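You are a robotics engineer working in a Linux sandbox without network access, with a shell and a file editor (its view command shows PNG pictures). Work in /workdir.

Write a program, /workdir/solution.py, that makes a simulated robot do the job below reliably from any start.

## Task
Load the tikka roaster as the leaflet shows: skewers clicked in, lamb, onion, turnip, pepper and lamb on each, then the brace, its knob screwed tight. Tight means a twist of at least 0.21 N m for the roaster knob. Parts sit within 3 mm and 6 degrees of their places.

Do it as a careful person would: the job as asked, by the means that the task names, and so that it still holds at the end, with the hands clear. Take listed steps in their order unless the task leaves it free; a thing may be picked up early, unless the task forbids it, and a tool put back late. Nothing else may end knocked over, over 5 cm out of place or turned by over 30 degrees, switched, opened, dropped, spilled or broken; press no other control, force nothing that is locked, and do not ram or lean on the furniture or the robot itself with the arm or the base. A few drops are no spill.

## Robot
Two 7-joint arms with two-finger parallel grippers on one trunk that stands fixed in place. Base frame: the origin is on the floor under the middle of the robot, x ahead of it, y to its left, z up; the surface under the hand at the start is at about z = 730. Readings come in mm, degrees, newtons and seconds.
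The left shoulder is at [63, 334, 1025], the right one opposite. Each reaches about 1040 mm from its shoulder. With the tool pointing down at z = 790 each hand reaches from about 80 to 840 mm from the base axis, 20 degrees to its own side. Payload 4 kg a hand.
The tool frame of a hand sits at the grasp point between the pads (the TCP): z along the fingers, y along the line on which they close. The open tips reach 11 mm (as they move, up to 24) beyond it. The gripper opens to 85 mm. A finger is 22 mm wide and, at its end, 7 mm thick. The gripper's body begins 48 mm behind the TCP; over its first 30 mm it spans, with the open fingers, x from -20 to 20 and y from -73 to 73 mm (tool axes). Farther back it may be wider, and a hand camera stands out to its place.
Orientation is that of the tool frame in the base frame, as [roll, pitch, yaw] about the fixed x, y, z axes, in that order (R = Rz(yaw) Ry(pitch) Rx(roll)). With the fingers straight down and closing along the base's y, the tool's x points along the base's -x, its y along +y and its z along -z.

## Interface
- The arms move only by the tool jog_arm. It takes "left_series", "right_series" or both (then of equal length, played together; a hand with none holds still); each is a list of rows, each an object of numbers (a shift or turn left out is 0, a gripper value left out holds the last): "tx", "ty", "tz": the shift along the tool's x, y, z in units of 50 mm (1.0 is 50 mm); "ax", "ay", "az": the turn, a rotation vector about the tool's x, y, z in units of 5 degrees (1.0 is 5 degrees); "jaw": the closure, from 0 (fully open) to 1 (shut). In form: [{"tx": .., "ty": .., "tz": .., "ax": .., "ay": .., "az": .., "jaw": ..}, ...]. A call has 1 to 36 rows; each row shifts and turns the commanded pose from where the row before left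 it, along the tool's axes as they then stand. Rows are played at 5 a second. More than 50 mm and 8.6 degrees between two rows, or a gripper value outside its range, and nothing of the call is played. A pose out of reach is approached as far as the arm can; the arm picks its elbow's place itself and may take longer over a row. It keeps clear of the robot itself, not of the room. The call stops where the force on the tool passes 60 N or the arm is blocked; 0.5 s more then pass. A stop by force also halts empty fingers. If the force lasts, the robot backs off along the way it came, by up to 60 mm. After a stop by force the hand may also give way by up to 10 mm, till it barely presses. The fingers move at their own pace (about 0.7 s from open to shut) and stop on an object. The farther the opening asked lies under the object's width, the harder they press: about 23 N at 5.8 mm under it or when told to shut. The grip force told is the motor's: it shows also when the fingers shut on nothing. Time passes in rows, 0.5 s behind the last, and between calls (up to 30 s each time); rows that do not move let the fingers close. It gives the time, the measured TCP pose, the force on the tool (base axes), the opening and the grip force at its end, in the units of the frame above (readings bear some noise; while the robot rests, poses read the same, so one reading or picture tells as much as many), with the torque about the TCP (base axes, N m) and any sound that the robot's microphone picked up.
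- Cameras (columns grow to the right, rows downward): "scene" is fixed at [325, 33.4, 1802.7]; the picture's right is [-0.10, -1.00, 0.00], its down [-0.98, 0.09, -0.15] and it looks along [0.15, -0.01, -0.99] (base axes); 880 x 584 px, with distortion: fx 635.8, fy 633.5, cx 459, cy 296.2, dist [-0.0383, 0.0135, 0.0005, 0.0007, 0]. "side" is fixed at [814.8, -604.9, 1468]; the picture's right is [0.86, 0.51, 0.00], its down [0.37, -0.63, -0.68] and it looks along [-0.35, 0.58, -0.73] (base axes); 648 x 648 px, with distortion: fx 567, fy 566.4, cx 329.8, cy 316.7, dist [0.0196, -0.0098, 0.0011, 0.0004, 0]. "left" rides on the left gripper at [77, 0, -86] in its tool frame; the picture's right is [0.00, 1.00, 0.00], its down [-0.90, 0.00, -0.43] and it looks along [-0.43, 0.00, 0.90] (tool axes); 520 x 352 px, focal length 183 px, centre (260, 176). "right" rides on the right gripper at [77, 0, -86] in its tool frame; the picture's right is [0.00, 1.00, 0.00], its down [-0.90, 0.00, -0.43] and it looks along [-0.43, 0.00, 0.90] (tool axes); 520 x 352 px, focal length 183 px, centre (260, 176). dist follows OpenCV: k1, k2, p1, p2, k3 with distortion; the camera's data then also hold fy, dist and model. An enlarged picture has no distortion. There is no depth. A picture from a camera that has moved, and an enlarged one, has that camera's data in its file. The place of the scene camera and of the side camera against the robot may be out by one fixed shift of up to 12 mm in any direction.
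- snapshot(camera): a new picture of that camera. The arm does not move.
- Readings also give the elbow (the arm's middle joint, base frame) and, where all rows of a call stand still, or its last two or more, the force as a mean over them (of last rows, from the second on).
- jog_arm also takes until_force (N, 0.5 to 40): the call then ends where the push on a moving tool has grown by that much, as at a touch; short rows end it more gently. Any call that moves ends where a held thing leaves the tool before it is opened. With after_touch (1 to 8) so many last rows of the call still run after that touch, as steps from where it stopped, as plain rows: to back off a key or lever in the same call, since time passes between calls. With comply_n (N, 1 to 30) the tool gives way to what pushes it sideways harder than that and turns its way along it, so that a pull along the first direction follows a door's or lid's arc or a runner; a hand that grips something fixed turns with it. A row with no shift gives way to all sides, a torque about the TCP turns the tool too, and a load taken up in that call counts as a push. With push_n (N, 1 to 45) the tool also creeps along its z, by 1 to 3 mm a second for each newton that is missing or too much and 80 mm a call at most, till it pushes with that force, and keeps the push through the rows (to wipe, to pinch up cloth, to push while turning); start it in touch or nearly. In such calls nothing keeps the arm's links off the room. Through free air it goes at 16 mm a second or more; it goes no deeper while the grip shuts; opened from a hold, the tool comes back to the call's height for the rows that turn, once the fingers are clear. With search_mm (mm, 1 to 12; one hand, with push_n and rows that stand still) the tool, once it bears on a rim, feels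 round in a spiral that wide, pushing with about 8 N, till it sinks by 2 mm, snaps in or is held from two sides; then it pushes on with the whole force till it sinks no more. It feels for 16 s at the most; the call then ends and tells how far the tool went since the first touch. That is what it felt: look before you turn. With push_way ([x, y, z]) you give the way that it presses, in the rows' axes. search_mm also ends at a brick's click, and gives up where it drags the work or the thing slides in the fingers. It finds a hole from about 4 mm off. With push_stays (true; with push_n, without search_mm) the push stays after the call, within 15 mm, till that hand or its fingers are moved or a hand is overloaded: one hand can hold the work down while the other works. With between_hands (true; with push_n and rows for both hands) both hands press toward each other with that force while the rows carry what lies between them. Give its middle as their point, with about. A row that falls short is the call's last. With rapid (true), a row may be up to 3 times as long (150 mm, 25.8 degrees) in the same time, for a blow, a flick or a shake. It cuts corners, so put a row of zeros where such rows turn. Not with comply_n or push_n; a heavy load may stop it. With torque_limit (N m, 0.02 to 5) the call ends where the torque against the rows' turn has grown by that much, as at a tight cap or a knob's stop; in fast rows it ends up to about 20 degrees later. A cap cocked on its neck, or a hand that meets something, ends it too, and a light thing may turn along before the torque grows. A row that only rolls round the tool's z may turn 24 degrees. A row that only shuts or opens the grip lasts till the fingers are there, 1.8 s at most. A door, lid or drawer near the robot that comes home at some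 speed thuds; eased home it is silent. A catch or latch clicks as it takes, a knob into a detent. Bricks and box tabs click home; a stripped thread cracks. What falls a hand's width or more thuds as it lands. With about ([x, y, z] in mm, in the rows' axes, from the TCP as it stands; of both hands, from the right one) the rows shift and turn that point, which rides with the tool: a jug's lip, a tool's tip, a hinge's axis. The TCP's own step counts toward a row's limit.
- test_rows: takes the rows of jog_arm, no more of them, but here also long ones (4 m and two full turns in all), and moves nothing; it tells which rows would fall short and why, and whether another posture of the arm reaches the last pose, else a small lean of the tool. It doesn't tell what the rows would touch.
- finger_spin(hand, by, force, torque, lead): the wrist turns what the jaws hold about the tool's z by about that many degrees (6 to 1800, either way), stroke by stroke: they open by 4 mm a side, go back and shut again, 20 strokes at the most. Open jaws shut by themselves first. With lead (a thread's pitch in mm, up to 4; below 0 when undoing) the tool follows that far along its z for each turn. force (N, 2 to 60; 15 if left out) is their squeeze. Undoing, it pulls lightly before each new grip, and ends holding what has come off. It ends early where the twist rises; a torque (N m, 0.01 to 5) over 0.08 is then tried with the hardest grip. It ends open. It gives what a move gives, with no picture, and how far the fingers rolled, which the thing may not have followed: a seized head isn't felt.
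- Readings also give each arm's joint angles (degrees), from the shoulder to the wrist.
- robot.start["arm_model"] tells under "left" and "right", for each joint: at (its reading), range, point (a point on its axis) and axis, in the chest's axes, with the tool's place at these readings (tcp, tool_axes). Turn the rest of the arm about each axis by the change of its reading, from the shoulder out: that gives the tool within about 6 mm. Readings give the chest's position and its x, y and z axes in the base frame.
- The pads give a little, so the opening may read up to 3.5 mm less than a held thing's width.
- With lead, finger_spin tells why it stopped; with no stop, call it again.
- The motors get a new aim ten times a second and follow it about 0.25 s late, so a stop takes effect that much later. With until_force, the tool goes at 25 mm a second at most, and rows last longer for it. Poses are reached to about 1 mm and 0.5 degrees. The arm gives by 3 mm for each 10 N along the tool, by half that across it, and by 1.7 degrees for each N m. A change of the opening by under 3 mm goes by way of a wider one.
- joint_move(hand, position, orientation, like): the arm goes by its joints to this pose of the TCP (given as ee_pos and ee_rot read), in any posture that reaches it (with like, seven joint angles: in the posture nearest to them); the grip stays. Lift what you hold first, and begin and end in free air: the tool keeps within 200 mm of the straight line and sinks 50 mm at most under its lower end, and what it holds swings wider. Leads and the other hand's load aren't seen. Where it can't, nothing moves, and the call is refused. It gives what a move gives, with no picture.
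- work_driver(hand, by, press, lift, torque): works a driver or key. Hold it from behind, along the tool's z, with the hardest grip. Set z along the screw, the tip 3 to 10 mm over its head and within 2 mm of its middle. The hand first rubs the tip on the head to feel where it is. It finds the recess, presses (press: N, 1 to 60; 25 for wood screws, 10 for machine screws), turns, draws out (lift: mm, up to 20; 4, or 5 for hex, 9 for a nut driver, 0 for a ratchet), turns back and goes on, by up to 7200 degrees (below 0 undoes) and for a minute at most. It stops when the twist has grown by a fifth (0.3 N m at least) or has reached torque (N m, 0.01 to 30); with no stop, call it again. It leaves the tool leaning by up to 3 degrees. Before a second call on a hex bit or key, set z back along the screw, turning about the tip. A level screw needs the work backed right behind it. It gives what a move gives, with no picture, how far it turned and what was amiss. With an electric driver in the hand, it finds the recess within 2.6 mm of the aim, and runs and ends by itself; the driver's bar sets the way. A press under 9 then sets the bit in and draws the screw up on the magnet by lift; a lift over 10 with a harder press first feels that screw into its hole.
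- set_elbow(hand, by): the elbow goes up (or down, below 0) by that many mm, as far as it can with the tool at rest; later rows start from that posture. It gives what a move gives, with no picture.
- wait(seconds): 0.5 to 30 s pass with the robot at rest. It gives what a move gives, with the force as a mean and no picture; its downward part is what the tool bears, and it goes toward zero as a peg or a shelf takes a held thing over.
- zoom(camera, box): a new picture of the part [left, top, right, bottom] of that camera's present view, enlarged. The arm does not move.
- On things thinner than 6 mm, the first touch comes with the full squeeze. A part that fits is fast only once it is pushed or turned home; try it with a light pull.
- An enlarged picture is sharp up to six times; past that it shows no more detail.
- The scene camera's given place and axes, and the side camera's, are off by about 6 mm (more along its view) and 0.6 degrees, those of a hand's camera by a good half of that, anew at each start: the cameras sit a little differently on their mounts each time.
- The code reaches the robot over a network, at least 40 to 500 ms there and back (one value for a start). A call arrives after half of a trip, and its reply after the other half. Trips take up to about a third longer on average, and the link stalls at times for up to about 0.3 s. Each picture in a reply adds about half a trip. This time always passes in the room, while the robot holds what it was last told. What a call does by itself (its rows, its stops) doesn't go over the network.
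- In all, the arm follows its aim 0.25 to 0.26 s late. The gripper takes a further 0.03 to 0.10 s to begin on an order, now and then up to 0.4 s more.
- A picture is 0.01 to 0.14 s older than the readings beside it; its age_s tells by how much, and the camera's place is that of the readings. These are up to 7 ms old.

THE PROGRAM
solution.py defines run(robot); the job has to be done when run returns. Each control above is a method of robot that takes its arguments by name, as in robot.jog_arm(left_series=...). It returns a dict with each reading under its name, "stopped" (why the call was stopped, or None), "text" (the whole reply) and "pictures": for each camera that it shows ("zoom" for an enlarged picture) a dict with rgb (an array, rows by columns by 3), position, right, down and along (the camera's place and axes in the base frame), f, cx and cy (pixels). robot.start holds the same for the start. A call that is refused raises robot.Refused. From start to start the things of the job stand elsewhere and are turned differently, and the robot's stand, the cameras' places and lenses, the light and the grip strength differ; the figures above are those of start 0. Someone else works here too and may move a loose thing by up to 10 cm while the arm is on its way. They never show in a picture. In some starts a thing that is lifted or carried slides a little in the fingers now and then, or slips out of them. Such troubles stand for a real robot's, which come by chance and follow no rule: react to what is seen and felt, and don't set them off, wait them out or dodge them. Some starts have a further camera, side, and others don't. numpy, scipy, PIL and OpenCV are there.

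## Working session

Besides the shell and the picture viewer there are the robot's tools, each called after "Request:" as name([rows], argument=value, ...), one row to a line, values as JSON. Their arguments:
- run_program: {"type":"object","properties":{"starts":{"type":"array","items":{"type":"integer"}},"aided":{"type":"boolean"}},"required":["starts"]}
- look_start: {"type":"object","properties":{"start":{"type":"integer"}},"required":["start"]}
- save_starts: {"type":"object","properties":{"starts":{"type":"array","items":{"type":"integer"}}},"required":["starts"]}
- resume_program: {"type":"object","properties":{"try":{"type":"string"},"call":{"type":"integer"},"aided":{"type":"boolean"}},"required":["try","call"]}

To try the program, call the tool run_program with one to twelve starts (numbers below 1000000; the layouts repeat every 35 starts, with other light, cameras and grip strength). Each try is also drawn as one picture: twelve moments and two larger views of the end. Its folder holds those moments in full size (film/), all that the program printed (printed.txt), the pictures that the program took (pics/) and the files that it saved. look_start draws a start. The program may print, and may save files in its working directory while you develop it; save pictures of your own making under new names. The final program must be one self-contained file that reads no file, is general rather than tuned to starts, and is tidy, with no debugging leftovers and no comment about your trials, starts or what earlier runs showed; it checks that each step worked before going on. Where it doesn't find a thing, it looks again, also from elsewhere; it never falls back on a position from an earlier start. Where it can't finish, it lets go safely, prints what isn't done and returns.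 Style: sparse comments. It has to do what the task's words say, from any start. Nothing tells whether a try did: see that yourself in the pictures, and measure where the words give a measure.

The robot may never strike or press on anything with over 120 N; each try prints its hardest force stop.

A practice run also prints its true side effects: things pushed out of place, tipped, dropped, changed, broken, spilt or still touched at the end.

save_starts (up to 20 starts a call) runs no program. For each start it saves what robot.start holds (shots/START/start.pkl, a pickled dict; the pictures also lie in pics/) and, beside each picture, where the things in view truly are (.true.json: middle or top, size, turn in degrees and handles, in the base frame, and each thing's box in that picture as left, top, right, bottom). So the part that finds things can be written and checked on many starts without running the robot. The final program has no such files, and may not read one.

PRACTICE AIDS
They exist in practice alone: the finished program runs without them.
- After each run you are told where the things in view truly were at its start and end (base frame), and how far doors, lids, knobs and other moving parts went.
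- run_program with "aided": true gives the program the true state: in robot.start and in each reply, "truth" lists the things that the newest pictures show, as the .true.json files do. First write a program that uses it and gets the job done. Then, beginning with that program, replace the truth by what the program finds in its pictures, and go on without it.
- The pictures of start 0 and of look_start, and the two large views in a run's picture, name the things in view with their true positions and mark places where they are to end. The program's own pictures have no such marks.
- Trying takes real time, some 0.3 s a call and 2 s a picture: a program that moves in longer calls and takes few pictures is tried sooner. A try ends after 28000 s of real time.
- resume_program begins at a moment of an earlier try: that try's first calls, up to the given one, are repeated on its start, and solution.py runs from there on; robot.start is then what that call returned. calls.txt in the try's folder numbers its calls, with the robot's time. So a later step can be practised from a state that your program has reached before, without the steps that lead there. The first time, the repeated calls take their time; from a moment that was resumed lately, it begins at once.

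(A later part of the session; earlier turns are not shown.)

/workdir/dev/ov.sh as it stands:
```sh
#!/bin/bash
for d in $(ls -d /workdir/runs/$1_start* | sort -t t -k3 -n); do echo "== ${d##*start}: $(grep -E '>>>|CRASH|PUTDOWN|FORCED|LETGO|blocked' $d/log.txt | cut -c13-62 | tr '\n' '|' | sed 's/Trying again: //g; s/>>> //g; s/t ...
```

Request:
run_program(starts=[1002,1,4,7,10,13,16,19,25,28,31,34], aided=true)

```text
start 1002: the program ran to its end; ended at 385 s after 170 calls; force stops 0; side effects: none; picture: runs/031_start1002/film.png
truly, at the start (base frame, mm): roaster base middle [570.0, 80.0, 815.0], turned -90.0 degrees; pierced lamb piece middle [401.0, 285.0, 743.0], turned -111.0 degrees; pierced lamb piece middle [371.0, 78.0, 743.0], turned -46.0 degrees; pierced lamb piece middle [812.0, 249.0, 743.0], turned -89.0 degrees; pierced onion piece middle [686.0, -281.0, 738.0], turned 134.0 degrees; pierced onion piece middle [535.0, -237.0, 747.0], turned -93.0 degrees; pierced onion piece middle [463.0, -46.0, 745.0], turned 165.0 degrees; pierced turnip piece middle [559.0, -296.0, 740.0], turned -77.0 degrees; pierced turnip piece middle [461.0, -302.0, 740.0], turned 2.0 degrees; pierced turnip piece middle [276.0, -200.0, 740.0], turned -131.0 degrees; pierced pepper piece middle [738.0, 47.0, 737.0], turned 24.0 degrees; pierced pepper piece middle [382.0, -123.0, 737.0], turned -36.0 degrees; pierced pepper piece middle [356.0, 13.0, 737.0], turned -20.0 degrees; pierced lamb piece middle [621.0, 196.0, 748.0], turned -45.0 degrees; pierced lamb piece middle [441.0, 429.0, 743.0], turned -94.0 degrees; pierced lamb piece middle [645.0, 325.0, 747.0], turned 63.0 degrees
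truly, at the end (base frame, mm): roaster base middle [570.0, 80.0, 815.0], turned -90.0 degrees; pierced lamb piece middle [401.0, 285.0, 743.0], turned -111.0 degrees; pierced lamb piece middle [371.0, 78.0, 743.0], turned -46.0 degrees; pierced lamb piece middle [812.0, 249.0, 743.0], turned -89.0 degrees; pierced onion piece middle [686.0, -281.0, 738.0], turned 134.0 degrees; pierced onion piece middle [535.0, -237.0, 747.0], turned -93.0 degrees; pierced onion piece middle [463.0, -46.0, 745.0], turned 165.0 degrees; pierced turnip piece middle [559.0, -296.0, 740.0], turned -77.0 degrees; pierced turnip piece middle [461.0, -302.0, 740.0], turned 2.0 degrees; pierced turnip piece middle [276.0, -200.0, 740.0], turned -131.0 degrees; pierced pepper piece middle [738.0, 47.0, 737.0], turned 24.0 degrees; pierced pepper piece middle [382.0, -123.0, 737.0], turned -36.0 degrees; pierced pepper piece middle [356.0, 13.0, 737.0], turned -20.0 degrees; pierced lamb piece middle [621.0, 196.0, 748.0], turned -45.0 degrees; pierced lamb piece middle [441.0, 429.0, 743.0], turned -94.0 degrees; pierced lamb piece middle [645.0, 325.0, 747.0], turned 63.0 degrees

start 1: the program ran to its end; ended at 480 s after 200 calls; force stops 0; side effects: none; picture: runs/031_start1/film.png
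truly, at the start (base frame, mm): roaster base middle [561.0, 71.0, 815.0], turned -93.0 degrees; pierced lamb piece middle [400.0, 283.0, 743.0], turned 8.0 degrees; pierced lamb piece middle [408.0, 375.0, 743.0], turned -141.0 degrees; pierced lamb piece middle [658.0, 430.0, 747.0], turned 108.0 degrees; pierced onion piece middle [523.0, -250.0, 747.0], turned -101.0 degrees; pierced onion piece middle [852.0, -256.0, 738.0], turned 148.0 degrees; pierced onion piece middle [500.0, -151.0, 747.0], turned 151.0 degrees; pierced turnip piece middle [619.0, -292.0, 740.0], turned 93.0 degrees; pierced turnip piece middle [707.0, 188.0, 740.0], turned -72.0 degrees; pierced turnip piece middle [365.0, 90.0, 740.0], turned -115.0 degrees; pierced pepper piece middle [412.0, -27.0, 737.0], turned 35.0 degrees; pierced pepper piece middle [412.0, -220.0, 737.0], turned -104.0 degrees; pierced pepper piece middle [497.0, -87.0, 746.0], turned -11.0 degrees; pierced lamb piece middle [375.0, 155.0, 743.0], turned -143.0 degrees; pierced lamb piece middle [601.0, 276.0, 752.0], turned -122.0 degrees; pierced lamb piece middle [541.0, 316.0, 752.0], turned 27.0 degrees
truly, at the end (base frame, mm): roaster base middle [561.0, 71.0, 815.0], turned -93.0 degrees; pierced lamb piece middle [400.0, 283.0, 743.0], turned 8.0 degrees; pierced lamb piece middle [408.0, 375.0, 743.0], turned -141.0 degrees; pierced lamb piece middle [658.0, 430.0, 747.0], turned 108.0 degrees; pierced onion piece middle [523.0, -250.0, 747.0], turned -101.0 degrees; pierced onion piece middle [852.0, -256.0, 738.0], turned 148.0 degrees; pierced onion piece middle [500.0, -151.0, 747.0], turned 151.0 degrees; pierced turnip piece middle [619.0, -292.0, 740.0], turned 93.0 degrees; pierced turnip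 piece middle [707.0, 188.0, 740.0], turned -72.0 degrees; pierced turnip piece middle [365.0, 90.0, 740.0], turned -115.0 degrees; pierced pepper piece middle [412.0, -27.0, 737.0], turned 35.0 degrees; pierced pepper piece middle [412.0, -220.0, 737.0], turned -104.0 degrees; pierced pepper piece middle [497.0, -87.0, 746.0], turned -11.0 degrees; pierced lamb piece middle [375.0, 155.0, 743.0], turned -143.0 degrees; pierced lamb piece middle [601.0, 276.0, 752.0], turned -122.0 degrees; pierced lamb piece middle [541.0, 316.0, 752.0], turned 27.0 degrees

start 4: the program ran to its end; ended at 285 s after 155 calls; force stops 0; side effects: none; picture: runs/031_start4/film.png
truly, at the start (base frame, mm): roaster base middle [566.0, 84.0, 815.0], turned -86.0 degrees; pierced lamb piece middle [354.0, 295.0, 743.0], turned -149.0 degrees; pierced lamb piece middle [725.0, 176.0, 743.0], turned 109.0 degrees; pierced lamb piece middle [851.0, 302.0, 743.0], turned -11.0 degrees; pierced onion piece middle [815.0, -291.0, 738.0], turned -68.0 degrees; pierced onion piece middle [710.0, -41.0, 738.0], turned -116.0 degrees; pierced onion piece middle [402.0, -164.0, 738.0], turned -142.0 degrees; pierced turnip piece middle [486.0, -307.0, 745.0], turned 158.0 degrees; pierced turnip piece middle [706.0, 49.0, 740.0], turned 31.0 degrees; pierced turnip piece middle [395.0, 80.0, 740.0], turned 136.0 degrees; pierced pepper piece middle [369.0, -234.0, 737.0], turned 121.0 degrees; pierced pepper piece middle [504.0, -187.0, 746.0], turned -89.0 degrees; pierced pepper piece middle [505.0, -119.0, 746.0], turned -12.0 degrees; pierced lamb piece middle [327.0, 212.0, 743.0], turned 109.0 degrees; pierced lamb piece middle [487.0, 432.0, 743.0], turned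 173.0 degrees; pierced lamb piece middle [728.0, 399.0, 743.0], turned 6.0 degrees
truly, at the end (base frame, mm): roaster base middle [566.0, 84.0, 815.0], turned -86.0 degrees; pierced lamb piece middle [354.0, 295.0, 743.0], turned -149.0 degrees; pierced lamb piece middle [725.0, 176.0, 743.0], turned 109.0 degrees; pierced lamb piece middle [851.0, 302.0, 743.0], turned -11.0 degrees; pierced onion piece middle [815.0, -291.0, 738.0], turned -68.0 degrees; pierced onion piece middle [710.0, -41.0, 738.0], turned -116.0 degrees; pierced onion piece middle [402.0, -164.0, 738.0], turned -142.0 degrees; pierced turnip piece middle [486.0, -307.0, 745.0], turned 158.0 degrees; pierced turnip piece middle [706.0, 49.0, 740.0], turned 31.0 degrees; pierced turnip piece middle [395.0, 80.0, 740.0], turned 136.0 degrees; pierced pepper piece middle [369.0, -234.0, 737.0], turned 121.0 degrees; pierced pepper piece middle [504.0, -187.0, 746.0], turned -89.0 degrees; pierced pepper piece middle [505.0, -119.0, 746.0], turned -12.0 degrees; pierced lamb piece middle [327.0, 212.0, 743.0], turned 109.0 degrees; pierced lamb piece middle [487.0, 432.0, 743.0], turned 173.0 degrees; pierced lamb piece middle [728.0, 399.0, 743.0], turned 6.0 degrees

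start 7: the program ran to its end; ended at 385 s after 181 calls; force stops 0; side effects: none; picture: runs/031_start7/film.png
truly, at the start (base frame, mm): roaster base middle [570.0, 80.0, 815.0], turned -90.0 degrees; pierced lamb piece middle [737.0, 125.0, 743.0], turned -163.0 degrees; pierced lamb piece middle [572.0, 218.0, 752.0], turned -1.0 degrees; pierced lamb piece middle [654.0, 439.0, 743.0], turned -156.0 degrees; pierced onion piece middle [428.0, -246.0, 738.0], turned -84.0 degrees; pierced onion piece middle [537.0, -295.0, 738.0], turned 12.0 degrees; pierced onion piece middle [573.0, -213.0, 747.0], turned -28.0 degrees; pierced turnip piece middle [341.0, 72.0, 740.0], turned 7.0 degrees; pierced turnip piece middle [683.0, -293.0, 740.0], turned -85.0 degrees; pierced turnip piece middle [557.0, -91.0, 749.0], turned 166.0 degrees; pierced pepper piece middle [431.0, -56.0, 737.0], turned 111.0 degrees; pierced pepper piece middle [769.0, -285.0, 737.0], turned 15.0 degrees; pierced pepper piece middle [708.0, 64.0, 737.0], turned 13.0 degrees; pierced lamb piece middle [385.0, 259.0, 743.0], turned -53.0 degrees; pierced lamb piece middle [595.0, 281.0, 752.0], turned 77.0 degrees; pierced lamb piece middle [309.0, 272.0, 743.0], turned -164.0 degrees
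truly, at the end (base frame, mm): roaster base middle [570.0, 80.0, 815.0], turned -90.0 degrees; pierced lamb piece middle [737.0, 125.0, 743.0], turned -163.0 degrees; pierced lamb piece middle [572.0, 218.0, 752.0], turned -1.0 degrees; pierced lamb piece middle [654.0, 439.0, 743.0], turned -156.0 degrees; pierced onion piece middle [428.0, -246.0, 738.0], turned -84.0 degrees; pierced onion piece middle [537.0, -295.0, 738.0], turned 12.0 degrees; pierced onion piece middle [573.0, -213.0, 747.0], turned -28.0 degrees; pierced turnip piece middle [341.0, 72.0, 740.0], turned 7.0 degrees; pierced turnip piece middle [683.0, -293.0, 740.0], turned -85.0 degrees; pierced turnip piece middle [557.0, -91.0, 749.0], turned 166.0 degrees; pierced pepper piece middle [431.0, -56.0, 737.0], turned 111.0 degrees; pierced pepper piece middle [769.0, -285.0, 737.0], turned 15.0 degrees; pierced pepper piece middle [708.0, 64.0, 737.0], turned 13.0 degrees; pierced lamb piece middle [385.0, 259.0, 743.0], turned -53.0 degrees; pierced lamb piece middle [595.0, 281.0, 752.0], turned 77.0 degrees; pierced lamb piece middle [309.0, 272.0, 743.0], turned -164.0 degrees

start 10: the program ran to its end; ended at 414 s after 184 calls; force stops 0; side effects: none; picture: runs/031_start10/film.png
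truly, at the start (base frame, mm): roaster base middle [579.0, 131.0, 815.0], turned -89.0 degrees; pierced lamb piece middle [895.0, 315.0, 743.0], turned 138.0 degrees; pierced lamb piece middle [397.0, 318.0, 743.0], turned 87.0 degrees; pierced lamb piece middle [487.0, 325.0, 752.0], turned 163.0 degrees; pierced onion piece middle [367.0, -39.0, 738.0], turned -38.0 degrees; pierced onion piece middle [859.0, -217.0, 738.0], turned -121.0 degrees; pierced onion piece middle [492.0, -69.0, 747.0], turned -144.0 degrees; pierced turnip piece middle [632.0, -154.0, 749.0], turned -141.0 degrees; pierced turnip piece middle [740.0, -219.0, 740.0], turned 115.0 degrees; pierced turnip piece middle [713.0, 129.0, 740.0], turned -75.0 degrees; pierced pepper piece middle [302.0, -69.0, 737.0], turned -176.0 degrees; pierced pepper piece middle [387.0, 115.0, 737.0], turned -44.0 degrees; pierced pepper piece middle [731.0, 67.0, 737.0], turned 10.0 degrees; pierced lamb piece middle [644.0, 316.0, 743.0], turned 142.0 degrees; pierced lamb piece middle [677.0, 485.0, 743.0], turned -78.0 degrees; pierced lamb piece middle [636.0, 416.0, 743.0], turned -42.0 degrees
truly, at the end (base frame, mm): roaster base middle [579.0, 131.0, 815.0], turned -89.0 degrees; pierced lamb piece middle [895.0, 315.0, 743.0], turned 138.0 degrees; pierced lamb piece middle [397.0, 318.0, 743.0], turned 87.0 degrees; pierced lamb piece middle [487.0, 325.0, 752.0], turned 163.0 degrees; pierced onion piece middle [367.0, -39.0, 738.0], turned -38.0 degrees; pierced onion piece middle [859.0, -217.0, 738.0], turned -121.0 degrees; pierced onion piece middle [492.0, -69.0, 747.0], turned -144.0 degrees; pierced turnip piece middle [632.0, -154.0, 749.0], turned -141.0 degrees; pierced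 turnip piece middle [740.0, -219.0, 740.0], turned 115.0 degrees; pierced turnip piece middle [713.0, 129.0, 740.0], turned -75.0 degrees; pierced pepper piece middle [302.0, -69.0, 737.0], turned -176.0 degrees; pierced pepper piece middle [387.0, 115.0, 737.0], turned -44.0 degrees; pierced pepper piece middle [731.0, 67.0, 737.0], turned 10.0 degrees; pierced lamb piece middle [644.0, 316.0, 743.0], turned 142.0 degrees; pierced lamb piece middle [677.0, 485.0, 743.0], turned -78.0 degrees; pierced lamb piece middle [636.0, 416.0, 743.0], turned -42.0 degrees

start 13: the program ran to its end; ended at 500 s after 241 calls; force stops 0; side effects: none; picture: runs/031_start13/film.png
truly, at the start (base frame, mm): roaster base middle [570.0, 80.0, 815.0], turned -90.0 degrees; pierced lamb piece middle [817.0, 340.0, 743.0], turned -140.0 degrees; pierced lamb piece middle [705.0, 425.0, 743.0], turned 14.0 degrees; pierced lamb piece middle [530.0, 272.0, 752.0], turned -85.0 degrees; pierced onion piece middle [335.0, 5.0, 738.0], turned -132.0 degrees; pierced onion piece middle [514.0, -152.0, 747.0], turned 95.0 degrees; pierced onion piece middle [561.0, -301.0, 738.0], turned 117.0 degrees; pierced turnip piece middle [708.0, 77.0, 740.0], turned 127.0 degrees; pierced turnip piece middle [536.0, -54.0, 749.0], turned -147.0 degrees; pierced turnip piece middle [727.0, 141.0, 740.0], turned 0.0 degrees; pierced pepper piece middle [374.0, -134.0, 737.0], turned -129.0 degrees; pierced pepper piece middle [718.0, 15.0, 737.0], turned -25.0 degrees; pierced pepper piece middle [401.0, 177.0, 737.0], turned -13.0 degrees; pierced lamb piece middle [377.0, 423.0, 743.0], turned 109.0 degrees; pierced lamb piece middle [519.0, 330.0, 752.0], turned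 -26.0 degrees; pierced lamb piece middle [442.0, 438.0, 743.0], turned -104.0 degrees
truly, at the end (base frame, mm): roaster base middle [570.0, 80.0, 815.0], turned -90.0 degrees; pierced lamb piece middle [817.0, 340.0, 743.0], turned -140.0 degrees; pierced lamb piece middle [705.0, 425.0, 743.0], turned 14.0 degrees; pierced lamb piece middle [530.0, 272.0, 752.0], turned -85.0 degrees; pierced onion piece middle [335.0, 5.0, 738.0], turned -132.0 degrees; pierced onion piece middle [514.0, -152.0, 747.0], turned 95.0 degrees; pierced onion piece middle [561.0, -301.0, 738.0], turned 117.0 degrees; pierced turnip piece middle [708.0, 77.0, 740.0], turned 127.0 degrees; pierced turnip piece middle [536.0, -54.0, 749.0], turned -147.0 degrees; pierced turnip piece middle [727.0, 141.0, 740.0], turned 0.0 degrees; pierced pepper piece middle [374.0, -134.0, 737.0], turned -129.0 degrees; pierced pepper piece middle [718.0, 15.0, 737.0], turned -25.0 degrees; pierced pepper piece middle [401.0, 177.0, 737.0], turned -13.0 degrees; pierced lamb piece middle [377.0, 423.0, 743.0], turned 109.0 degrees; pierced lamb piece middle [519.0, 330.0, 752.0], turned -26.0 degrees; pierced lamb piece middle [442.0, 438.0, 743.0], turned -104.0 degrees

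start 16: the program ran to its end; ended at 385 s after 172 calls; force stops 0; side effects: none; picture: runs/031_start16/film.png
truly, at the start (base frame, mm): roaster base middle [587.0, 73.0, 815.0], turned -95.0 degrees; pierced lamb piece middle [639.0, 226.0, 743.0], turned 0.0 degrees; pierced lamb piece middle [348.0, 276.0, 743.0], turned 1.0 degrees; pierced lamb piece middle [336.0, 97.0, 743.0], turned 1.0 degrees; pierced onion piece middle [352.0, -286.0, 738.0], turned -105.0 degrees; pierced onion piece middle [525.0, -163.0, 747.0], turned 79.0 degrees; pierced onion piece middle [395.0, 151.0, 738.0], turned 153.0 degrees; pierced turnip piece middle [500.0, -297.0, 740.0], turned -57.0 degrees; pierced turnip piece middle [731.0, 61.0, 740.0], turned -68.0 degrees; pierced turnip piece middle [566.0, -234.0, 749.0], turned 178.0 degrees; pierced pepper piece middle [297.0, -70.0, 737.0], turned -176.0 degrees; pierced pepper piece middle [397.0, 36.0, 737.0], turned -166.0 degrees; pierced pepper piece middle [497.0, -87.0, 746.0], turned -11.0 degrees; pierced lamb piece middle [615.0, 327.0, 752.0], turned -79.0 degrees; pierced lamb piece middle [479.0, 293.0, 752.0], turned -137.0 degrees; pierced lamb piece middle [553.0, 450.0, 743.0], turned -53.0 degrees
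truly, at the end (base frame, mm): roaster base middle [587.0, 73.0, 815.0], turned -95.0 degrees; pierced lamb piece middle [639.0, 226.0, 743.0], turned 0.0 degrees; pierced lamb piece middle [348.0, 276.0, 743.0], turned 1.0 degrees; pierced lamb piece middle [336.0, 97.0, 743.0], turned 1.0 degrees; pierced onion piece middle [352.0, -286.0, 738.0], turned -105.0 degrees; pierced onion piece middle [525.0, -163.0, 747.0], turned 79.0 degrees; pierced onion piece middle [395.0, 151.0, 738.0], turned 153.0 degrees; pierced turnip piece middle [500.0, -297.0, 740.0], turned -57.0 degrees; pierced turnip piece middle [731.0, 61.0, 740.0], turned -68.0 degrees; pierced turnip piece middle [566.0, -234.0, 749.0], turned 178.0 degrees; pierced pepper piece middle [297.0, -70.0, 737.0], turned -176.0 degrees; pierced pepper piece middle [397.0, 36.0, 737.0], turned -166.0 degrees; pierced pepper piece middle [497.0, -87.0, 746.0], turned -11.0 degrees; pierced lamb piece middle [615.0, 327.0, 752.0], turned -79.0 degrees; pierced lamb piece middle [479.0, 293.0, 752.0], turned -137.0 degrees; pierced lamb piece middle [553.0, 450.0, 743.0], turned -53.0 degrees

start 19: the program ran to its end; ended at 365 s after 176 calls; force stops 0; side effects: none; picture: runs/031_start19/film.png
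truly, at the start (base frame, mm): roaster base middle [553.0, 72.0, 815.0], turned -180.0 degrees; pierced lamb piece middle [314.0, 174.0, 743.0], turned -103.0 degrees; pierced lamb piece middle [658.0, 325.0, 743.0], turned -91.0 degrees; pierced lamb piece middle [635.0, 441.0, 743.0], turned -47.0 degrees; pierced onion piece middle [528.0, -236.0, 747.0], turned 88.0 degrees; pierced onion piece middle [709.0, -285.0, 738.0], turned 2.0 degrees; pierced onion piece middle [360.0, 112.0, 738.0], turned 162.0 degrees; pierced turnip piece middle [613.0, -269.0, 746.0], turned -28.0 degrees; pierced turnip piece middle [848.0, -264.0, 740.0], turned 42.0 degrees; pierced turnip piece middle [718.0, 164.0, 740.0], turned -66.0 degrees; pierced pepper piece middle [401.0, -147.0, 737.0], turned 172.0 degrees; pierced pepper piece middle [374.0, -252.0, 737.0], turned 31.0 degrees; pierced pepper piece middle [548.0, -303.0, 737.0], turned 134.0 degrees; pierced lamb piece middle [547.0, 438.0, 743.0], turned 160.0 degrees; pierced lamb piece middle [771.0, 432.0, 743.0], turned 45.0 degrees; pierced lamb piece middle [623.0, 223.0, 752.0], turned -23.0 degrees
truly, at the end (base frame, mm): roaster base middle [553.0, 72.0, 815.0], turned -180.0 degrees; pierced lamb piece middle [314.0, 174.0, 743.0], turned -103.0 degrees; pierced lamb piece middle [658.0, 325.0, 743.0], turned -91.0 degrees; pierced lamb piece middle [635.0, 441.0, 743.0], turned -47.0 degrees; pierced onion piece middle [528.0, -236.0, 747.0], turned 88.0 degrees; pierced onion piece middle [709.0, -285.0, 738.0], turned 2.0 degrees; pierced onion piece middle [360.0, 112.0, 738.0], turned 162.0 degrees; pierced turnip piece middle [613.0, -269.0, 746.0], turned -28.0 degrees; pierced turnip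 piece middle [848.0, -264.0, 740.0], turned 42.0 degrees; pierced turnip piece middle [718.0, 164.0, 740.0], turned -66.0 degrees; pierced pepper piece middle [401.0, -147.0, 737.0], turned 172.0 degrees; pierced pepper piece middle [374.0, -252.0, 737.0], turned 31.0 degrees; pierced pepper piece middle [548.0, -303.0, 737.0], turned 134.0 degrees; pierced lamb piece middle [547.0, 438.0, 743.0], turned 160.0 degrees; pierced lamb piece middle [771.0, 432.0, 743.0], turned 45.0 degrees; pierced lamb piece middle [623.0, 223.0, 752.0], turned -23.0 degrees

start 25: the program ran to its end; ended at 510 s after 227 calls; force stops 0; side effects: none; picture: runs/031_start25/film.png
truly, at the start (base frame, mm): roaster base middle [569.0, 79.0, 815.0], turned -87.0 degrees; pierced lamb piece middle [537.0, 392.0, 752.0], turned -26.0 degrees; pierced lamb piece middle [431.0, 287.0, 752.0], turned -31.0 degrees; pierced lamb piece middle [368.0, 27.0, 743.0], turned 30.0 degrees; pierced onion piece middle [776.0, -271.0, 738.0], turned 66.0 degrees; pierced onion piece middle [497.0, -166.0, 747.0], turned -170.0 degrees; pierced onion piece middle [317.0, -168.0, 738.0], turned -114.0 degrees; pierced turnip piece middle [494.0, -308.0, 740.0], turned -9.0 degrees; pierced turnip piece middle [734.0, 20.0, 740.0], turned -9.0 degrees; pierced turnip piece middle [545.0, -112.0, 749.0], turned -54.0 degrees; pierced pepper piece middle [415.0, 100.0, 737.0], turned -166.0 degrees; pierced pepper piece middle [410.0, -40.0, 737.0], turned 108.0 degrees; pierced pepper piece middle [297.0, -88.0, 737.0], turned -120.0 degrees; pierced lamb piece middle [626.0, 235.0, 743.0], turned -77.0 degrees; pierced lamb piece middle [700.0, 421.0, 743.0], turned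 -101.0 degrees; pierced lamb piece middle [881.0, 290.0, 743.0], turned -92.0 degrees
truly, at the end (base frame, mm): roaster base middle [556.0, 106.0, 815.0], turned -86.0 degrees; pierced lamb piece middle [537.0, 392.0, 752.0], turned -26.0 degrees; pierced lamb piece middle [431.0, 287.0, 752.0], turned -31.0 degrees; pierced lamb piece middle [368.0, 27.0, 743.0], turned 30.0 degrees; pierced onion piece middle [776.0, -271.0, 738.0], turned 66.0 degrees; pierced onion piece middle [497.0, -166.0, 747.0], turned -170.0 degrees; pierced onion piece middle [317.0, -168.0, 738.0], turned -114.0 degrees; pierced turnip piece middle [494.0, -308.0, 740.0], turned -9.0 degrees; pierced turnip piece middle [734.0, 20.0, 740.0], turned -9.0 degrees; pierced turnip piece middle [545.0, -112.0, 749.0], turned -54.0 degrees; pierced pepper piece middle [415.0, 100.0, 737.0], turned -166.0 degrees; pierced pepper piece middle [410.0, -40.0, 737.0], turned 108.0 degrees; pierced pepper piece middle [297.0, -88.0, 737.0], turned -120.0 degrees; pierced lamb piece middle [626.0, 235.0, 743.0], turned -77.0 degrees; pierced lamb piece middle [700.0, 421.0, 743.0], turned -101.0 degrees; pierced lamb piece middle [881.0, 290.0, 743.0], turned -92.0 degrees

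start 28: the program ran to its end; ended at 602 s after 249 calls; force stops 0; side effects: none; picture: runs/031_start28/film.png
truly, at the start (base frame, mm): roaster base middle [569.0, 87.0, 815.0], turned -87.0 degrees; pierced lamb piece middle [577.0, 439.0, 743.0], turned -83.0 degrees; pierced lamb piece middle [393.0, 264.0, 743.0], turned 177.0 degrees; pierced lamb piece middle [588.0, 328.0, 752.0], turned 74.0 degrees; pierced onion piece middle [476.0, -269.0, 747.0], turned -1.0 degrees; pierced onion piece middle [406.0, -253.0, 744.0], turned -44.0 degrees; pierced onion piece middle [611.0, -129.0, 747.0], turned -11.0 degrees; pierced turnip piece middle [691.0, -278.0, 740.0], turned 31.0 degrees; pierced turnip piece middle [730.0, -49.0, 740.0], turned -101.0 degrees; pierced turnip piece middle [405.0, 101.0, 740.0], turned -110.0 degrees; pierced pepper piece middle [364.0, -11.0, 737.0], turned 57.0 degrees; pierced pepper piece middle [463.0, -174.0, 746.0], turned -97.0 degrees; pierced pepper piece middle [473.0, -107.0, 746.0], turned -20.0 degrees; pierced lamb piece middle [328.0, 331.0, 743.0], turned -69.0 degrees; pierced lamb piece middle [535.0, 233.0, 752.0], turned 68.0 degrees; pierced lamb piece middle [326.0, 252.0, 743.0], turned -46.0 degrees
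truly, at the end (base frame, mm): roaster base middle [569.0, 87.0, 815.0], turned -87.0 degrees; pierced lamb piece middle [577.0, 439.0, 743.0], turned -83.0 degrees; pierced lamb piece middle [393.0, 264.0, 743.0], turned 177.0 degrees; pierced lamb piece middle [588.0, 328.0, 752.0], turned 74.0 degrees; pierced onion piece middle [476.0, -269.0, 747.0], turned -1.0 degrees; pierced onion piece middle [406.0, -253.0, 744.0], turned -44.0 degrees; pierced onion piece middle [611.0, -129.0, 747.0], turned -11.0 degrees; pierced turnip piece middle [691.0, -278.0, 740.0], turned 31.0 degrees; pierced turnip piece middle [730.0, -49.0, 740.0], turned -101.0 degrees; pierced turnip piece middle [405.0, 101.0, 740.0], turned -110.0 degrees; pierced pepper piece middle [364.0, -11.0, 737.0], turned 57.0 degrees; pierced pepper piece middle [463.0, -174.0, 746.0], turned -97.0 degrees; pierced pepper piece middle [473.0, -107.0, 746.0], turned -20.0 degrees; pierced lamb piece middle [328.0, 331.0, 743.0], turned -69.0 degrees; pierced lamb piece middle [535.0, 233.0, 752.0], turned 68.0 degrees; pierced lamb piece middle [326.0, 252.0, 743.0], turned -46.0 degrees

start 31: the program ran to its end; ended at 379 s after 180 calls; force stops 0; side effects: none; picture: runs/031_start31/film.png
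truly, at the start (base frame, mm): roaster base middle [571.0, 198.0, 815.0], turned -90.0 degrees; pierced lamb piece middle [794.0, 400.0, 743.0], turned 176.0 degrees; pierced lamb piece middle [302.0, 345.0, 743.0], turned 172.0 degrees; pierced lamb piece middle [380.0, 266.0, 743.0], turned 103.0 degrees; pierced onion piece middle [373.0, -170.0, 738.0], turned -64.0 degrees; pierced onion piece middle [523.0, 9.0, 747.0], turned 20.0 degrees; pierced onion piece middle [559.0, -199.0, 738.0], turned 99.0 degrees; pierced turnip piece middle [409.0, 131.0, 740.0], turned 133.0 degrees; pierced turnip piece middle [646.0, -77.0, 749.0], turned 139.0 degrees; pierced turnip piece middle [731.0, 145.0, 740.0], turned 95.0 degrees; pierced pepper piece middle [497.0, -123.0, 746.0], turned 176.0 degrees; pierced pepper piece middle [306.0, -37.0, 737.0], turned -166.0 degrees; pierced pepper piece middle [723.0, 72.0, 737.0], turned -35.0 degrees; pierced lamb piece middle [402.0, 328.0, 743.0], turned -110.0 degrees; pierced lamb piece middle [799.0, 482.0, 743.0], turned 176.0 degrees; pierced lamb piece middle [664.0, 522.0, 743.0], turned -86.0 degrees
truly, at the end (base frame, mm): roaster base middle [571.0, 199.0, 815.0], turned -90.0 degrees; pierced lamb piece middle [794.0, 400.0, 743.0], turned 176.0 degrees; pierced lamb piece middle [302.0, 345.0, 743.0], turned 172.0 degrees; pierced lamb piece middle [380.0, 266.0, 743.0], turned 103.0 degrees; pierced onion piece middle [373.0, -170.0, 738.0], turned -64.0 degrees; pierced onion piece middle [523.0, 9.0, 747.0], turned 20.0 degrees; pierced onion piece middle [559.0, -199.0, 738.0], turned 99.0 degrees; pierced turnip piece middle [409.0, 131.0, 740.0], turned 133.0 degrees; pierced turnip piece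 middle [646.0, -77.0, 749.0], turned 139.0 degrees; pierced turnip piece middle [731.0, 145.0, 740.0], turned 95.0 degrees; pierced pepper piece middle [497.0, -123.0, 746.0], turned 176.0 degrees; pierced pepper piece middle [306.0, -37.0, 737.0], turned -166.0 degrees; pierced pepper piece middle [723.0, 72.0, 737.0], turned -35.0 degrees; pierced lamb piece middle [402.0, 328.0, 743.0], turned -110.0 degrees; pierced lamb piece middle [799.0, 482.0, 743.0], turned 176.0 degrees; pierced lamb piece middle [664.0, 522.0, 743.0], turned -86.0 degrees

start 34: the program ran to its end; ended at 1069 s after 457 calls; force stops 0; side effects: none; picture: runs/031_start34/film.png
truly, at the start (base frame, mm): roaster base middle [570.0, 130.0, 815.0], turned -90.0 degrees; pierced lamb piece middle [557.0, 501.0, 743.0], turned 55.0 degrees; pierced lamb piece middle [657.0, 258.0, 746.0], turned -118.0 degrees; pierced lamb piece middle [606.0, 366.0, 752.0], turned -24.0 degrees; pierced onion piece middle [552.0, -241.0, 738.0], turned 35.0 degrees; pierced onion piece middle [544.0, -5.0, 747.0], turned 6.0 degrees; pierced onion piece middle [377.0, -136.0, 738.0], turned 154.0 degrees; pierced turnip piece middle [818.0, -220.0, 740.0], turned 151.0 degrees; pierced turnip piece middle [719.0, 166.0, 740.0], turned -167.0 degrees; pierced turnip piece middle [742.0, 72.0, 740.0], turned -177.0 degrees; pierced pepper piece middle [431.0, -251.0, 737.0], turned -155.0 degrees; pierced pepper piece middle [394.0, 40.0, 737.0], turned -118.0 degrees; pierced pepper piece middle [402.0, 164.0, 737.0], turned 51.0 degrees; pierced lamb piece middle [430.0, 284.0, 743.0], turned 160.0 degrees; pierced lamb piece middle [655.0, 504.0, 743.0], turned 37.0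 degrees; pierced lamb piece middle [428.0, 400.0, 743.0], turned 77.0 degrees
truly, at the end (base frame, mm): roaster base middle [570.0, 130.0, 815.0], turned -90.0 degrees; pierced lamb piece middle [557.0, 501.0, 743.0], turned 55.0 degrees; pierced lamb piece middle [657.0, 258.0, 746.0], turned -118.0 degrees; pierced lamb piece middle [606.0, 366.0, 752.0], turned -24.0 degrees; pierced onion piece middle [552.0, -241.0, 738.0], turned 35.0 degrees; pierced onion piece middle [544.0, -5.0, 747.0], turned 6.0 degrees; pierced onion piece middle [377.0, -136.0, 738.0], turned 154.0 degrees; pierced turnip piece middle [818.0, -220.0, 740.0], turned 151.0 degrees; pierced turnip piece middle [719.0, 166.0, 740.0], turned -167.0 degrees; pierced turnip piece middle [742.0, 72.0, 740.0], turned -177.0 degrees; pierced pepper piece middle [431.0, -251.0, 737.0], turned -155.0 degrees; pierced pepper piece middle [394.0, 40.0, 737.0], turned -118.0 degrees; pierced pepper piece middle [402.0, 164.0, 737.0], turned 51.0 degrees; pierced lamb piece middle [430.0, 284.0, 743.0], turned 160.0 degrees; pierced lamb piece middle [655.0, 504.0, 743.0], turned 37.0 degrees; pierced lamb piece middle [428.0, 400.0, 743.0], turned 77.0 degrees
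```

```bash
cd /workdir && dev/ov.sh 031 700
```

```text
== 1: DROP skewer [587.1 20.8 922.5]|skewer lost|skewer lost|this skewer stood in a socket an|Stopped: ONLY done.|Not done: lamb, lamb, lamb, onion, onion, onio|
== 4: DROP skewer [597.2 36.6 936.4]|skewer lost|this skewer stood in a socket an|Stopped: ONLY done.|Not done: lamb, lamb, lamb, onion, onion, onio|
== 7: DROP skewer [587.7 24.7 939.4]|skewer lost|Stopped: ONLY done.|Not done: lamb, lamb, lamb, onion, onion, onio|
== 10: DROP skewer [588. 68.2 946.7]|skewer lost|Stopped: ONLY done.|Not done: lamb, lamb, lamb, onion, onion, onio|
== 13: DROP skewer [564.4 9. 955.5]|skewer lost|fingers missed skewer.|Stopped: ONLY done.|Not done: lamb, lamb, lamb, onion, onion, onio|
== 16: DROP skewer [ 691.7 -138.7 965.8]|skewer lost|Stopped: ONLY done.|Not done: lamb, lamb, lamb, onion, onion, onio|
== 19: DROP skewer [515.2 20.5 947.7]|skewer lost|Stopped: ONLY done.|Not done: lamb, lamb, lamb, onion, onion, onio|
== 25: DROP skewer [573.5 47.8 943.8]|skewer lost|The skewer didn't go in|Stopped: ONLY done.|Not done: lamb, lamb, lamb, onion, onion, onio|
== 28: DROP skewer [551.7 -92.8 965.1]|skewer lost|The skewer didn't go in|PUTDOWN skewer|Stopped: ONLY done.|Not done: lamb, lamb, lamb, onion, onion, onio|
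== 31: DROP skewer [598.7 151.9 910.5]|skewer lost|Stopped: ONLY done.|Not done: lamb, lamb, lamb, onion, onion, onio|
== 34: DROP skewer [597.8 84.1 900.4]|skewer lost|skewer isn't where it was se|fingers missed skewer.|skewer isn't where it was se|skewer isn't where it was se|skewer isn't where it was se|Stopped: ONLY done.|Not done: lamb, lamb, lamb, onion, onion, onio|
== 1002: DROP skewer [ 680.5 -145.5 965.2]|skewer lost|Stopped: ONLY done.|Not done: lamb, lamb, lamb, onion, onion, onio|
```

```bash
cd /workdir && grep -vE 'swing|route|glide' runs/031_start25/log.txt | cut -c1-190 | head -90
```

```text
   0.0    0 SURVEY
  36.8   22   roaster q 0.45 [569.5  78.1] d [-4.5 -3.9] 0.0 pic 9
  62.1   34 calibrate False [0.41, 0.28] [559.1 103.  730. ] 22.2 [0. 0. 0.] [0. 0. 0.]
  62.1   35   roaster q 0.65 [559.8 106.9] d [-2.2  0.9] 0.0 pic 16
  86.0   47 calibrate True [0.71, 0.77] [556.3 106.  730. ] 64.2 [0.9 1.8 2.7] [-0.1 -0.2  0.3]
 113.7   61 calibrate True [0.78, 0.69] [556.3 106.3 730. ] 64.0 [ 0.6 -0.1 -1.4] [ 0. -0.  0.]
 113.7   61   locate knob True [715.5 112.5 740. ] d [ 1.5  0.5 -4. ] lean 0 [0.67, 0.33]  pic 11
 113.7   61 stock ske[ 733 -196]0.0 ske[ 730 -146]0.0 ske[727 -96]0.0 lam[700 420]0.1 lam[882 290]0.2 lam[540 398]0.2 lam[628 236]0.2 lam[368  26]0.3 lam[432 290]0.4 oni[ 496 -168]0.1 oni[ 7
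 113.7   61 CHOOSE Skewer [ 732.6 -195.9  761.7] doubt 0.00 lean 0 left 20
 113.7   61   picking skewer cost 0.64 r [ 730.8 -198.   867.2] h48 t20 open 20 held [-33.5  -0.  100.1] skew -0  2.5s
 139.1   67   locate skewer True [ 730.3 -195.3  761.8] d [-2.4  0.7  0.1] lean 3 [0.91, 0.93, 0.0]  pic 27
 139.1   67   picking skewer cost 0.52 r [ 723.1 -196.3  867.1] h46 t22 open 20 held [-33.5   0.  100.1] skew 0  3.2s
 144.0   70   locate skewer True [ 730.3 -195.3  761.8] d [ 0.1 -0.   0. ] lean 2 [0.89, 0.94, 0.0]  pic 28
 144.0   70   picking skewer cost 0.55 r [ 724.1 -197.8  867.1] h46 t22 open 20 held [-33.5   0.  100.1] skew 0  3.2s
 152.4   74   at grip off [-0.3 -0.4 -1. ]
 154.0   75   grasp skewer w 4.5 F 24.0 force [-0.6 -0.3  0. ]
 164.9   79 FORCED DROP skewer [573.5  47.8 943.8]
 166.4   80    jog_arm heard: thud | None [ 572.8   45.4 1048.7] F [-0.6 -0.5  0.8]
 166.4   80 >>> Trying again: the skewer left the fingers.
 167.8   81 LOOK skewer [573.6  48.1 944.2]
 190.9   94   found FallenSkewer[508   8 759]0.3 Skewer[ 730 -148  762]0.0 Skewer[727 -98 762]0.0 pic 29 43s
 190.9   94 CHOOSE FallenSkewer [548.7  42.5 747.3] doubt 0.26 lean 78 left 20
 190.9   94   picking skewer cost 1.43 r [494.4  -3.9 769.7] h-139 t-23 open 20 held [-57.3  -0.   48.2] skew 0  12.2s
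 212.8  100   locate skewer True [548.6  42.2 747.9] d [-0.1 -0.3  0.6] lean 77 [0.23]  pic 35
 212.8  100   picking skewer cost 1.00 r [494.2  -4.  770.5] h-140 t-22 open 20 held [-57.3   0.   48.2] skew 0  23.9s
 225.6  103   locate skewer True [548.6  42.2 747.9] d [ 0. -0.  0.] lean 77 [0.3]  pic 36
 225.6  103   picking skewer cost 1.16 r [494.2  -4.  770.5] h-140 t-22 open 20 held [-57.3   0.   48.2] skew 0  24.5s
 243.8  106   at grip off [-0.2 -0.4  0.9]
 245.2  107   grasp skewer w 4.7 F 23.6 force [-0.2 -0.4  1. ]
 258.3  112   watching 0.9 l [ 411.6   51.6 1125. ] h-150 t-45 holder [ 611.2  -52.6 1040.2] h109 t55
 269.4  118   follow skewer 2 SLID d [ 1.2 -0.   0.6] turn [-0.   0.3  0. ] []  pic 38
 273.1  120   roaster q 0.73 [556.2 105.9] d [-0.1 -0.4] 0.1 pic 39
 281.7  123   roaster q 0.75 [555.9 105.7] d [-0.3 -0.2] -0.0 pic 40
 294.1  128    jog_arm heard: snap | stopped in row 22 (right hand): touch [590.   51.4 838.6] F [0.1 0.5 1.9]
 294.1  128   enter skewer True r [590.4  51.  837.1] h109 t55 want 0 got 1.5 side [-0.3 -0.2] [-0.4  0.4] F [0.1 0.5 1.9] sq 24
 299.9  132   roaster q 0.71 [555.5 105.8] d [-0.4  0.1] -0.0 pic 41
 299.9  132   confirm skewer True [0.71, 0.97] pic 41
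 299.9  132 CHOOSE Skewer [ 729.6 -147.9  761.7] doubt 0.00 lean 0 left 19
 299.9  132   picking skewer cost 0.88 r [ 727.8 -149.9  867.2] h48 t20 open 20 held [-33.5  -0.  100.1] skew -0  2.1s
 307.8  138   locate skewer True [ 728.4 -144.8  761.7] d [-1.2  3.1  0. ] lean 0 [0.66, 0.83, 0.0]  pic 44
 307.8  138   picking skewer cost 0.58 r [ 726.8 -146.6  867.2] h45 t20 open 20 held [-33.5   0.  100.1] skew 0  1.8s
 312.7  141   locate skewer True [ 728.5 -144.7  761.8] d [0.1 0.1 0. ] lean 0 [0.74, 0.97, 0.0]  pic 45
 312.7  141   picking skewer cost 0.56 r [ 726.8 -146.7  867.3] h45 t20 open 20 held [-33.5   0.  100.1] skew 0  1.2s
 321.0  145   at grip off [-0.7  1.2  1.1]
 322.6  146   grasp skewer w 4.8 F 23.8 force [-0.3 -1.2  0.6]
 331.7  150   roaster q 0.76 [555.7 105.6] d [ 0.1 -0.2] -0.1 pic 46
 339.9  153   roaster q 0.78 [556.  106.1] d [0.3 0.5] 0.1 pic 47
 350.1  156    jog_arm heard: snap | stopped in row 23 (right hand): touch [498.6 100.3 869.3] F [ 0.5 -0.2  0.3]
 350.1  156   enter skewer True r [498.6 100.3 869.2] h49 t20 want 0 got 0.1 side [ 0.5 -0.1] [0. 0.] F [ 0.5 -0.2  0.3] sq 25
 355.7  160   roaster q 0.70 [556.3 106.1] d [ 0.3 -0. ] 0.1 pic 48
 355.7  160   confirm skewer True [0.7, 0.73] pic 48
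 355.7  160 CHOOSE Skewer [727.  -97.9 761.7] doubt 0.00 lean 0 left 18
 355.7  160   picking skewer cost 0.60 r [ 725.2 -100.   867.2] h48 t20 open 20 held [-33.5   0.  100.1] skew -0  1.2s
 360.9  165   locate skewer True [725.2 -95.1 761.8] d [-1.8  2.8  0.1] lean 2 [0.93, 0.93, 0.0]  pic 51
 360.9  165   picking skewer cost 0.65 r [718.9 -98.2 867.1] h45 t22 open 20 held [-33.5  -0.  100.1] skew 0  0.5s
 365.7  168   locate skewer True [725.1 -95.  761.9] d [-0.1  0.1  0.1] lean 3 [0.87, 0.96, 0.0]  pic 52
 365.7  168   picking skewer cost 0.63 r [718.2 -97.5 867.2] h46 t22 open 20 held [-33.5   0.  100.1] skew 0  0.5s
 374.0  172   at grip off [ 0.2 -1.   1.5]
 375.4  173   grasp skewer w 4.9 F 24.1 force [-0.4 -0.8 -0.1]
 383.7  177   roaster q 0.74 [556.1 106.3] d [-0.2  0.2] -0.1 pic 53
 388.5  179    jog_arm | stopped in row 4 (right hand): touch [ 578.9  154.3 1034.8] F [ 0.2 -0.4  0.2]
 397.9  185   roaster q 0.78 [555.9 106.3] d [-0.2  0. ] 0.1 pic 54
 419.5  193    jog_arm | stopped in row 23 (right hand): touch [582.2 158.3 872.9] F [ 0.6 -0.4 -0.4]
 422.7  194   enter skewer False r [578.1 154.2 869.6] h49 t20 want 0 got 11.3 side [-0.6 -0.2] [3.9 4.2] F [-0.2 -0.6 -0.8] sq 25
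 422.7  194 >>> The skewer didn't go in; looking again.
 431.2  198   watching 1.3 l [ 294.   113.8 1069.6] h105 t-45 holder [ 500.1   40.8 1071.6] h49 t20
 445.1  204   follow skewer 2 SLID d [-66.8   0.1 -22.4] turn [ 0.  38.7  0.1] []  pic 57
 456.0  207   watching 0.8 l [ 387.4   14.3 1070. ] h-135 t-45 holder [ 607.9  -43.5 1092.2] h109 t59
 470.7  213   follow skewer 2 SLID d [-68.4   0.1 -21.8] turn [ 0.  38.2  0.1] []  pic 59
 475.9  215   roaster q 0.69 [556.4 105.5] d [ 0.5 -0.8] -0.7 pic 60
 495.7  221    jog_arm heard: snap | stopped in row 23 (right hand): touch [585.2 142.6 893.1] F [-0.3  0.1  0.3]
 495.7  221   enter skewer True r [585.9 142.  891.5] h108 t58 want 0 got 1.6 side [-0.3  0.4] [-0.7  0.6] F [-0.3  0.1  0.3] sq 24
 501.8  225   roaster q 0.72 [556.4 106.2] d [0.  0.6] 0.2 pic 62
 501.8  225   confirm skewer True [0.72, 0.79] pic 62
 501.8  225 >>> Stopped: ONLY done.
 510.0  227 >>> Not done: lamb, lamb, lamb, onion, onion, onion, turnip, turnip, turnip, pepper, pepper, pepper, lamb, lamb, lamb, brace, knob
 510.0  227 END real 539
```

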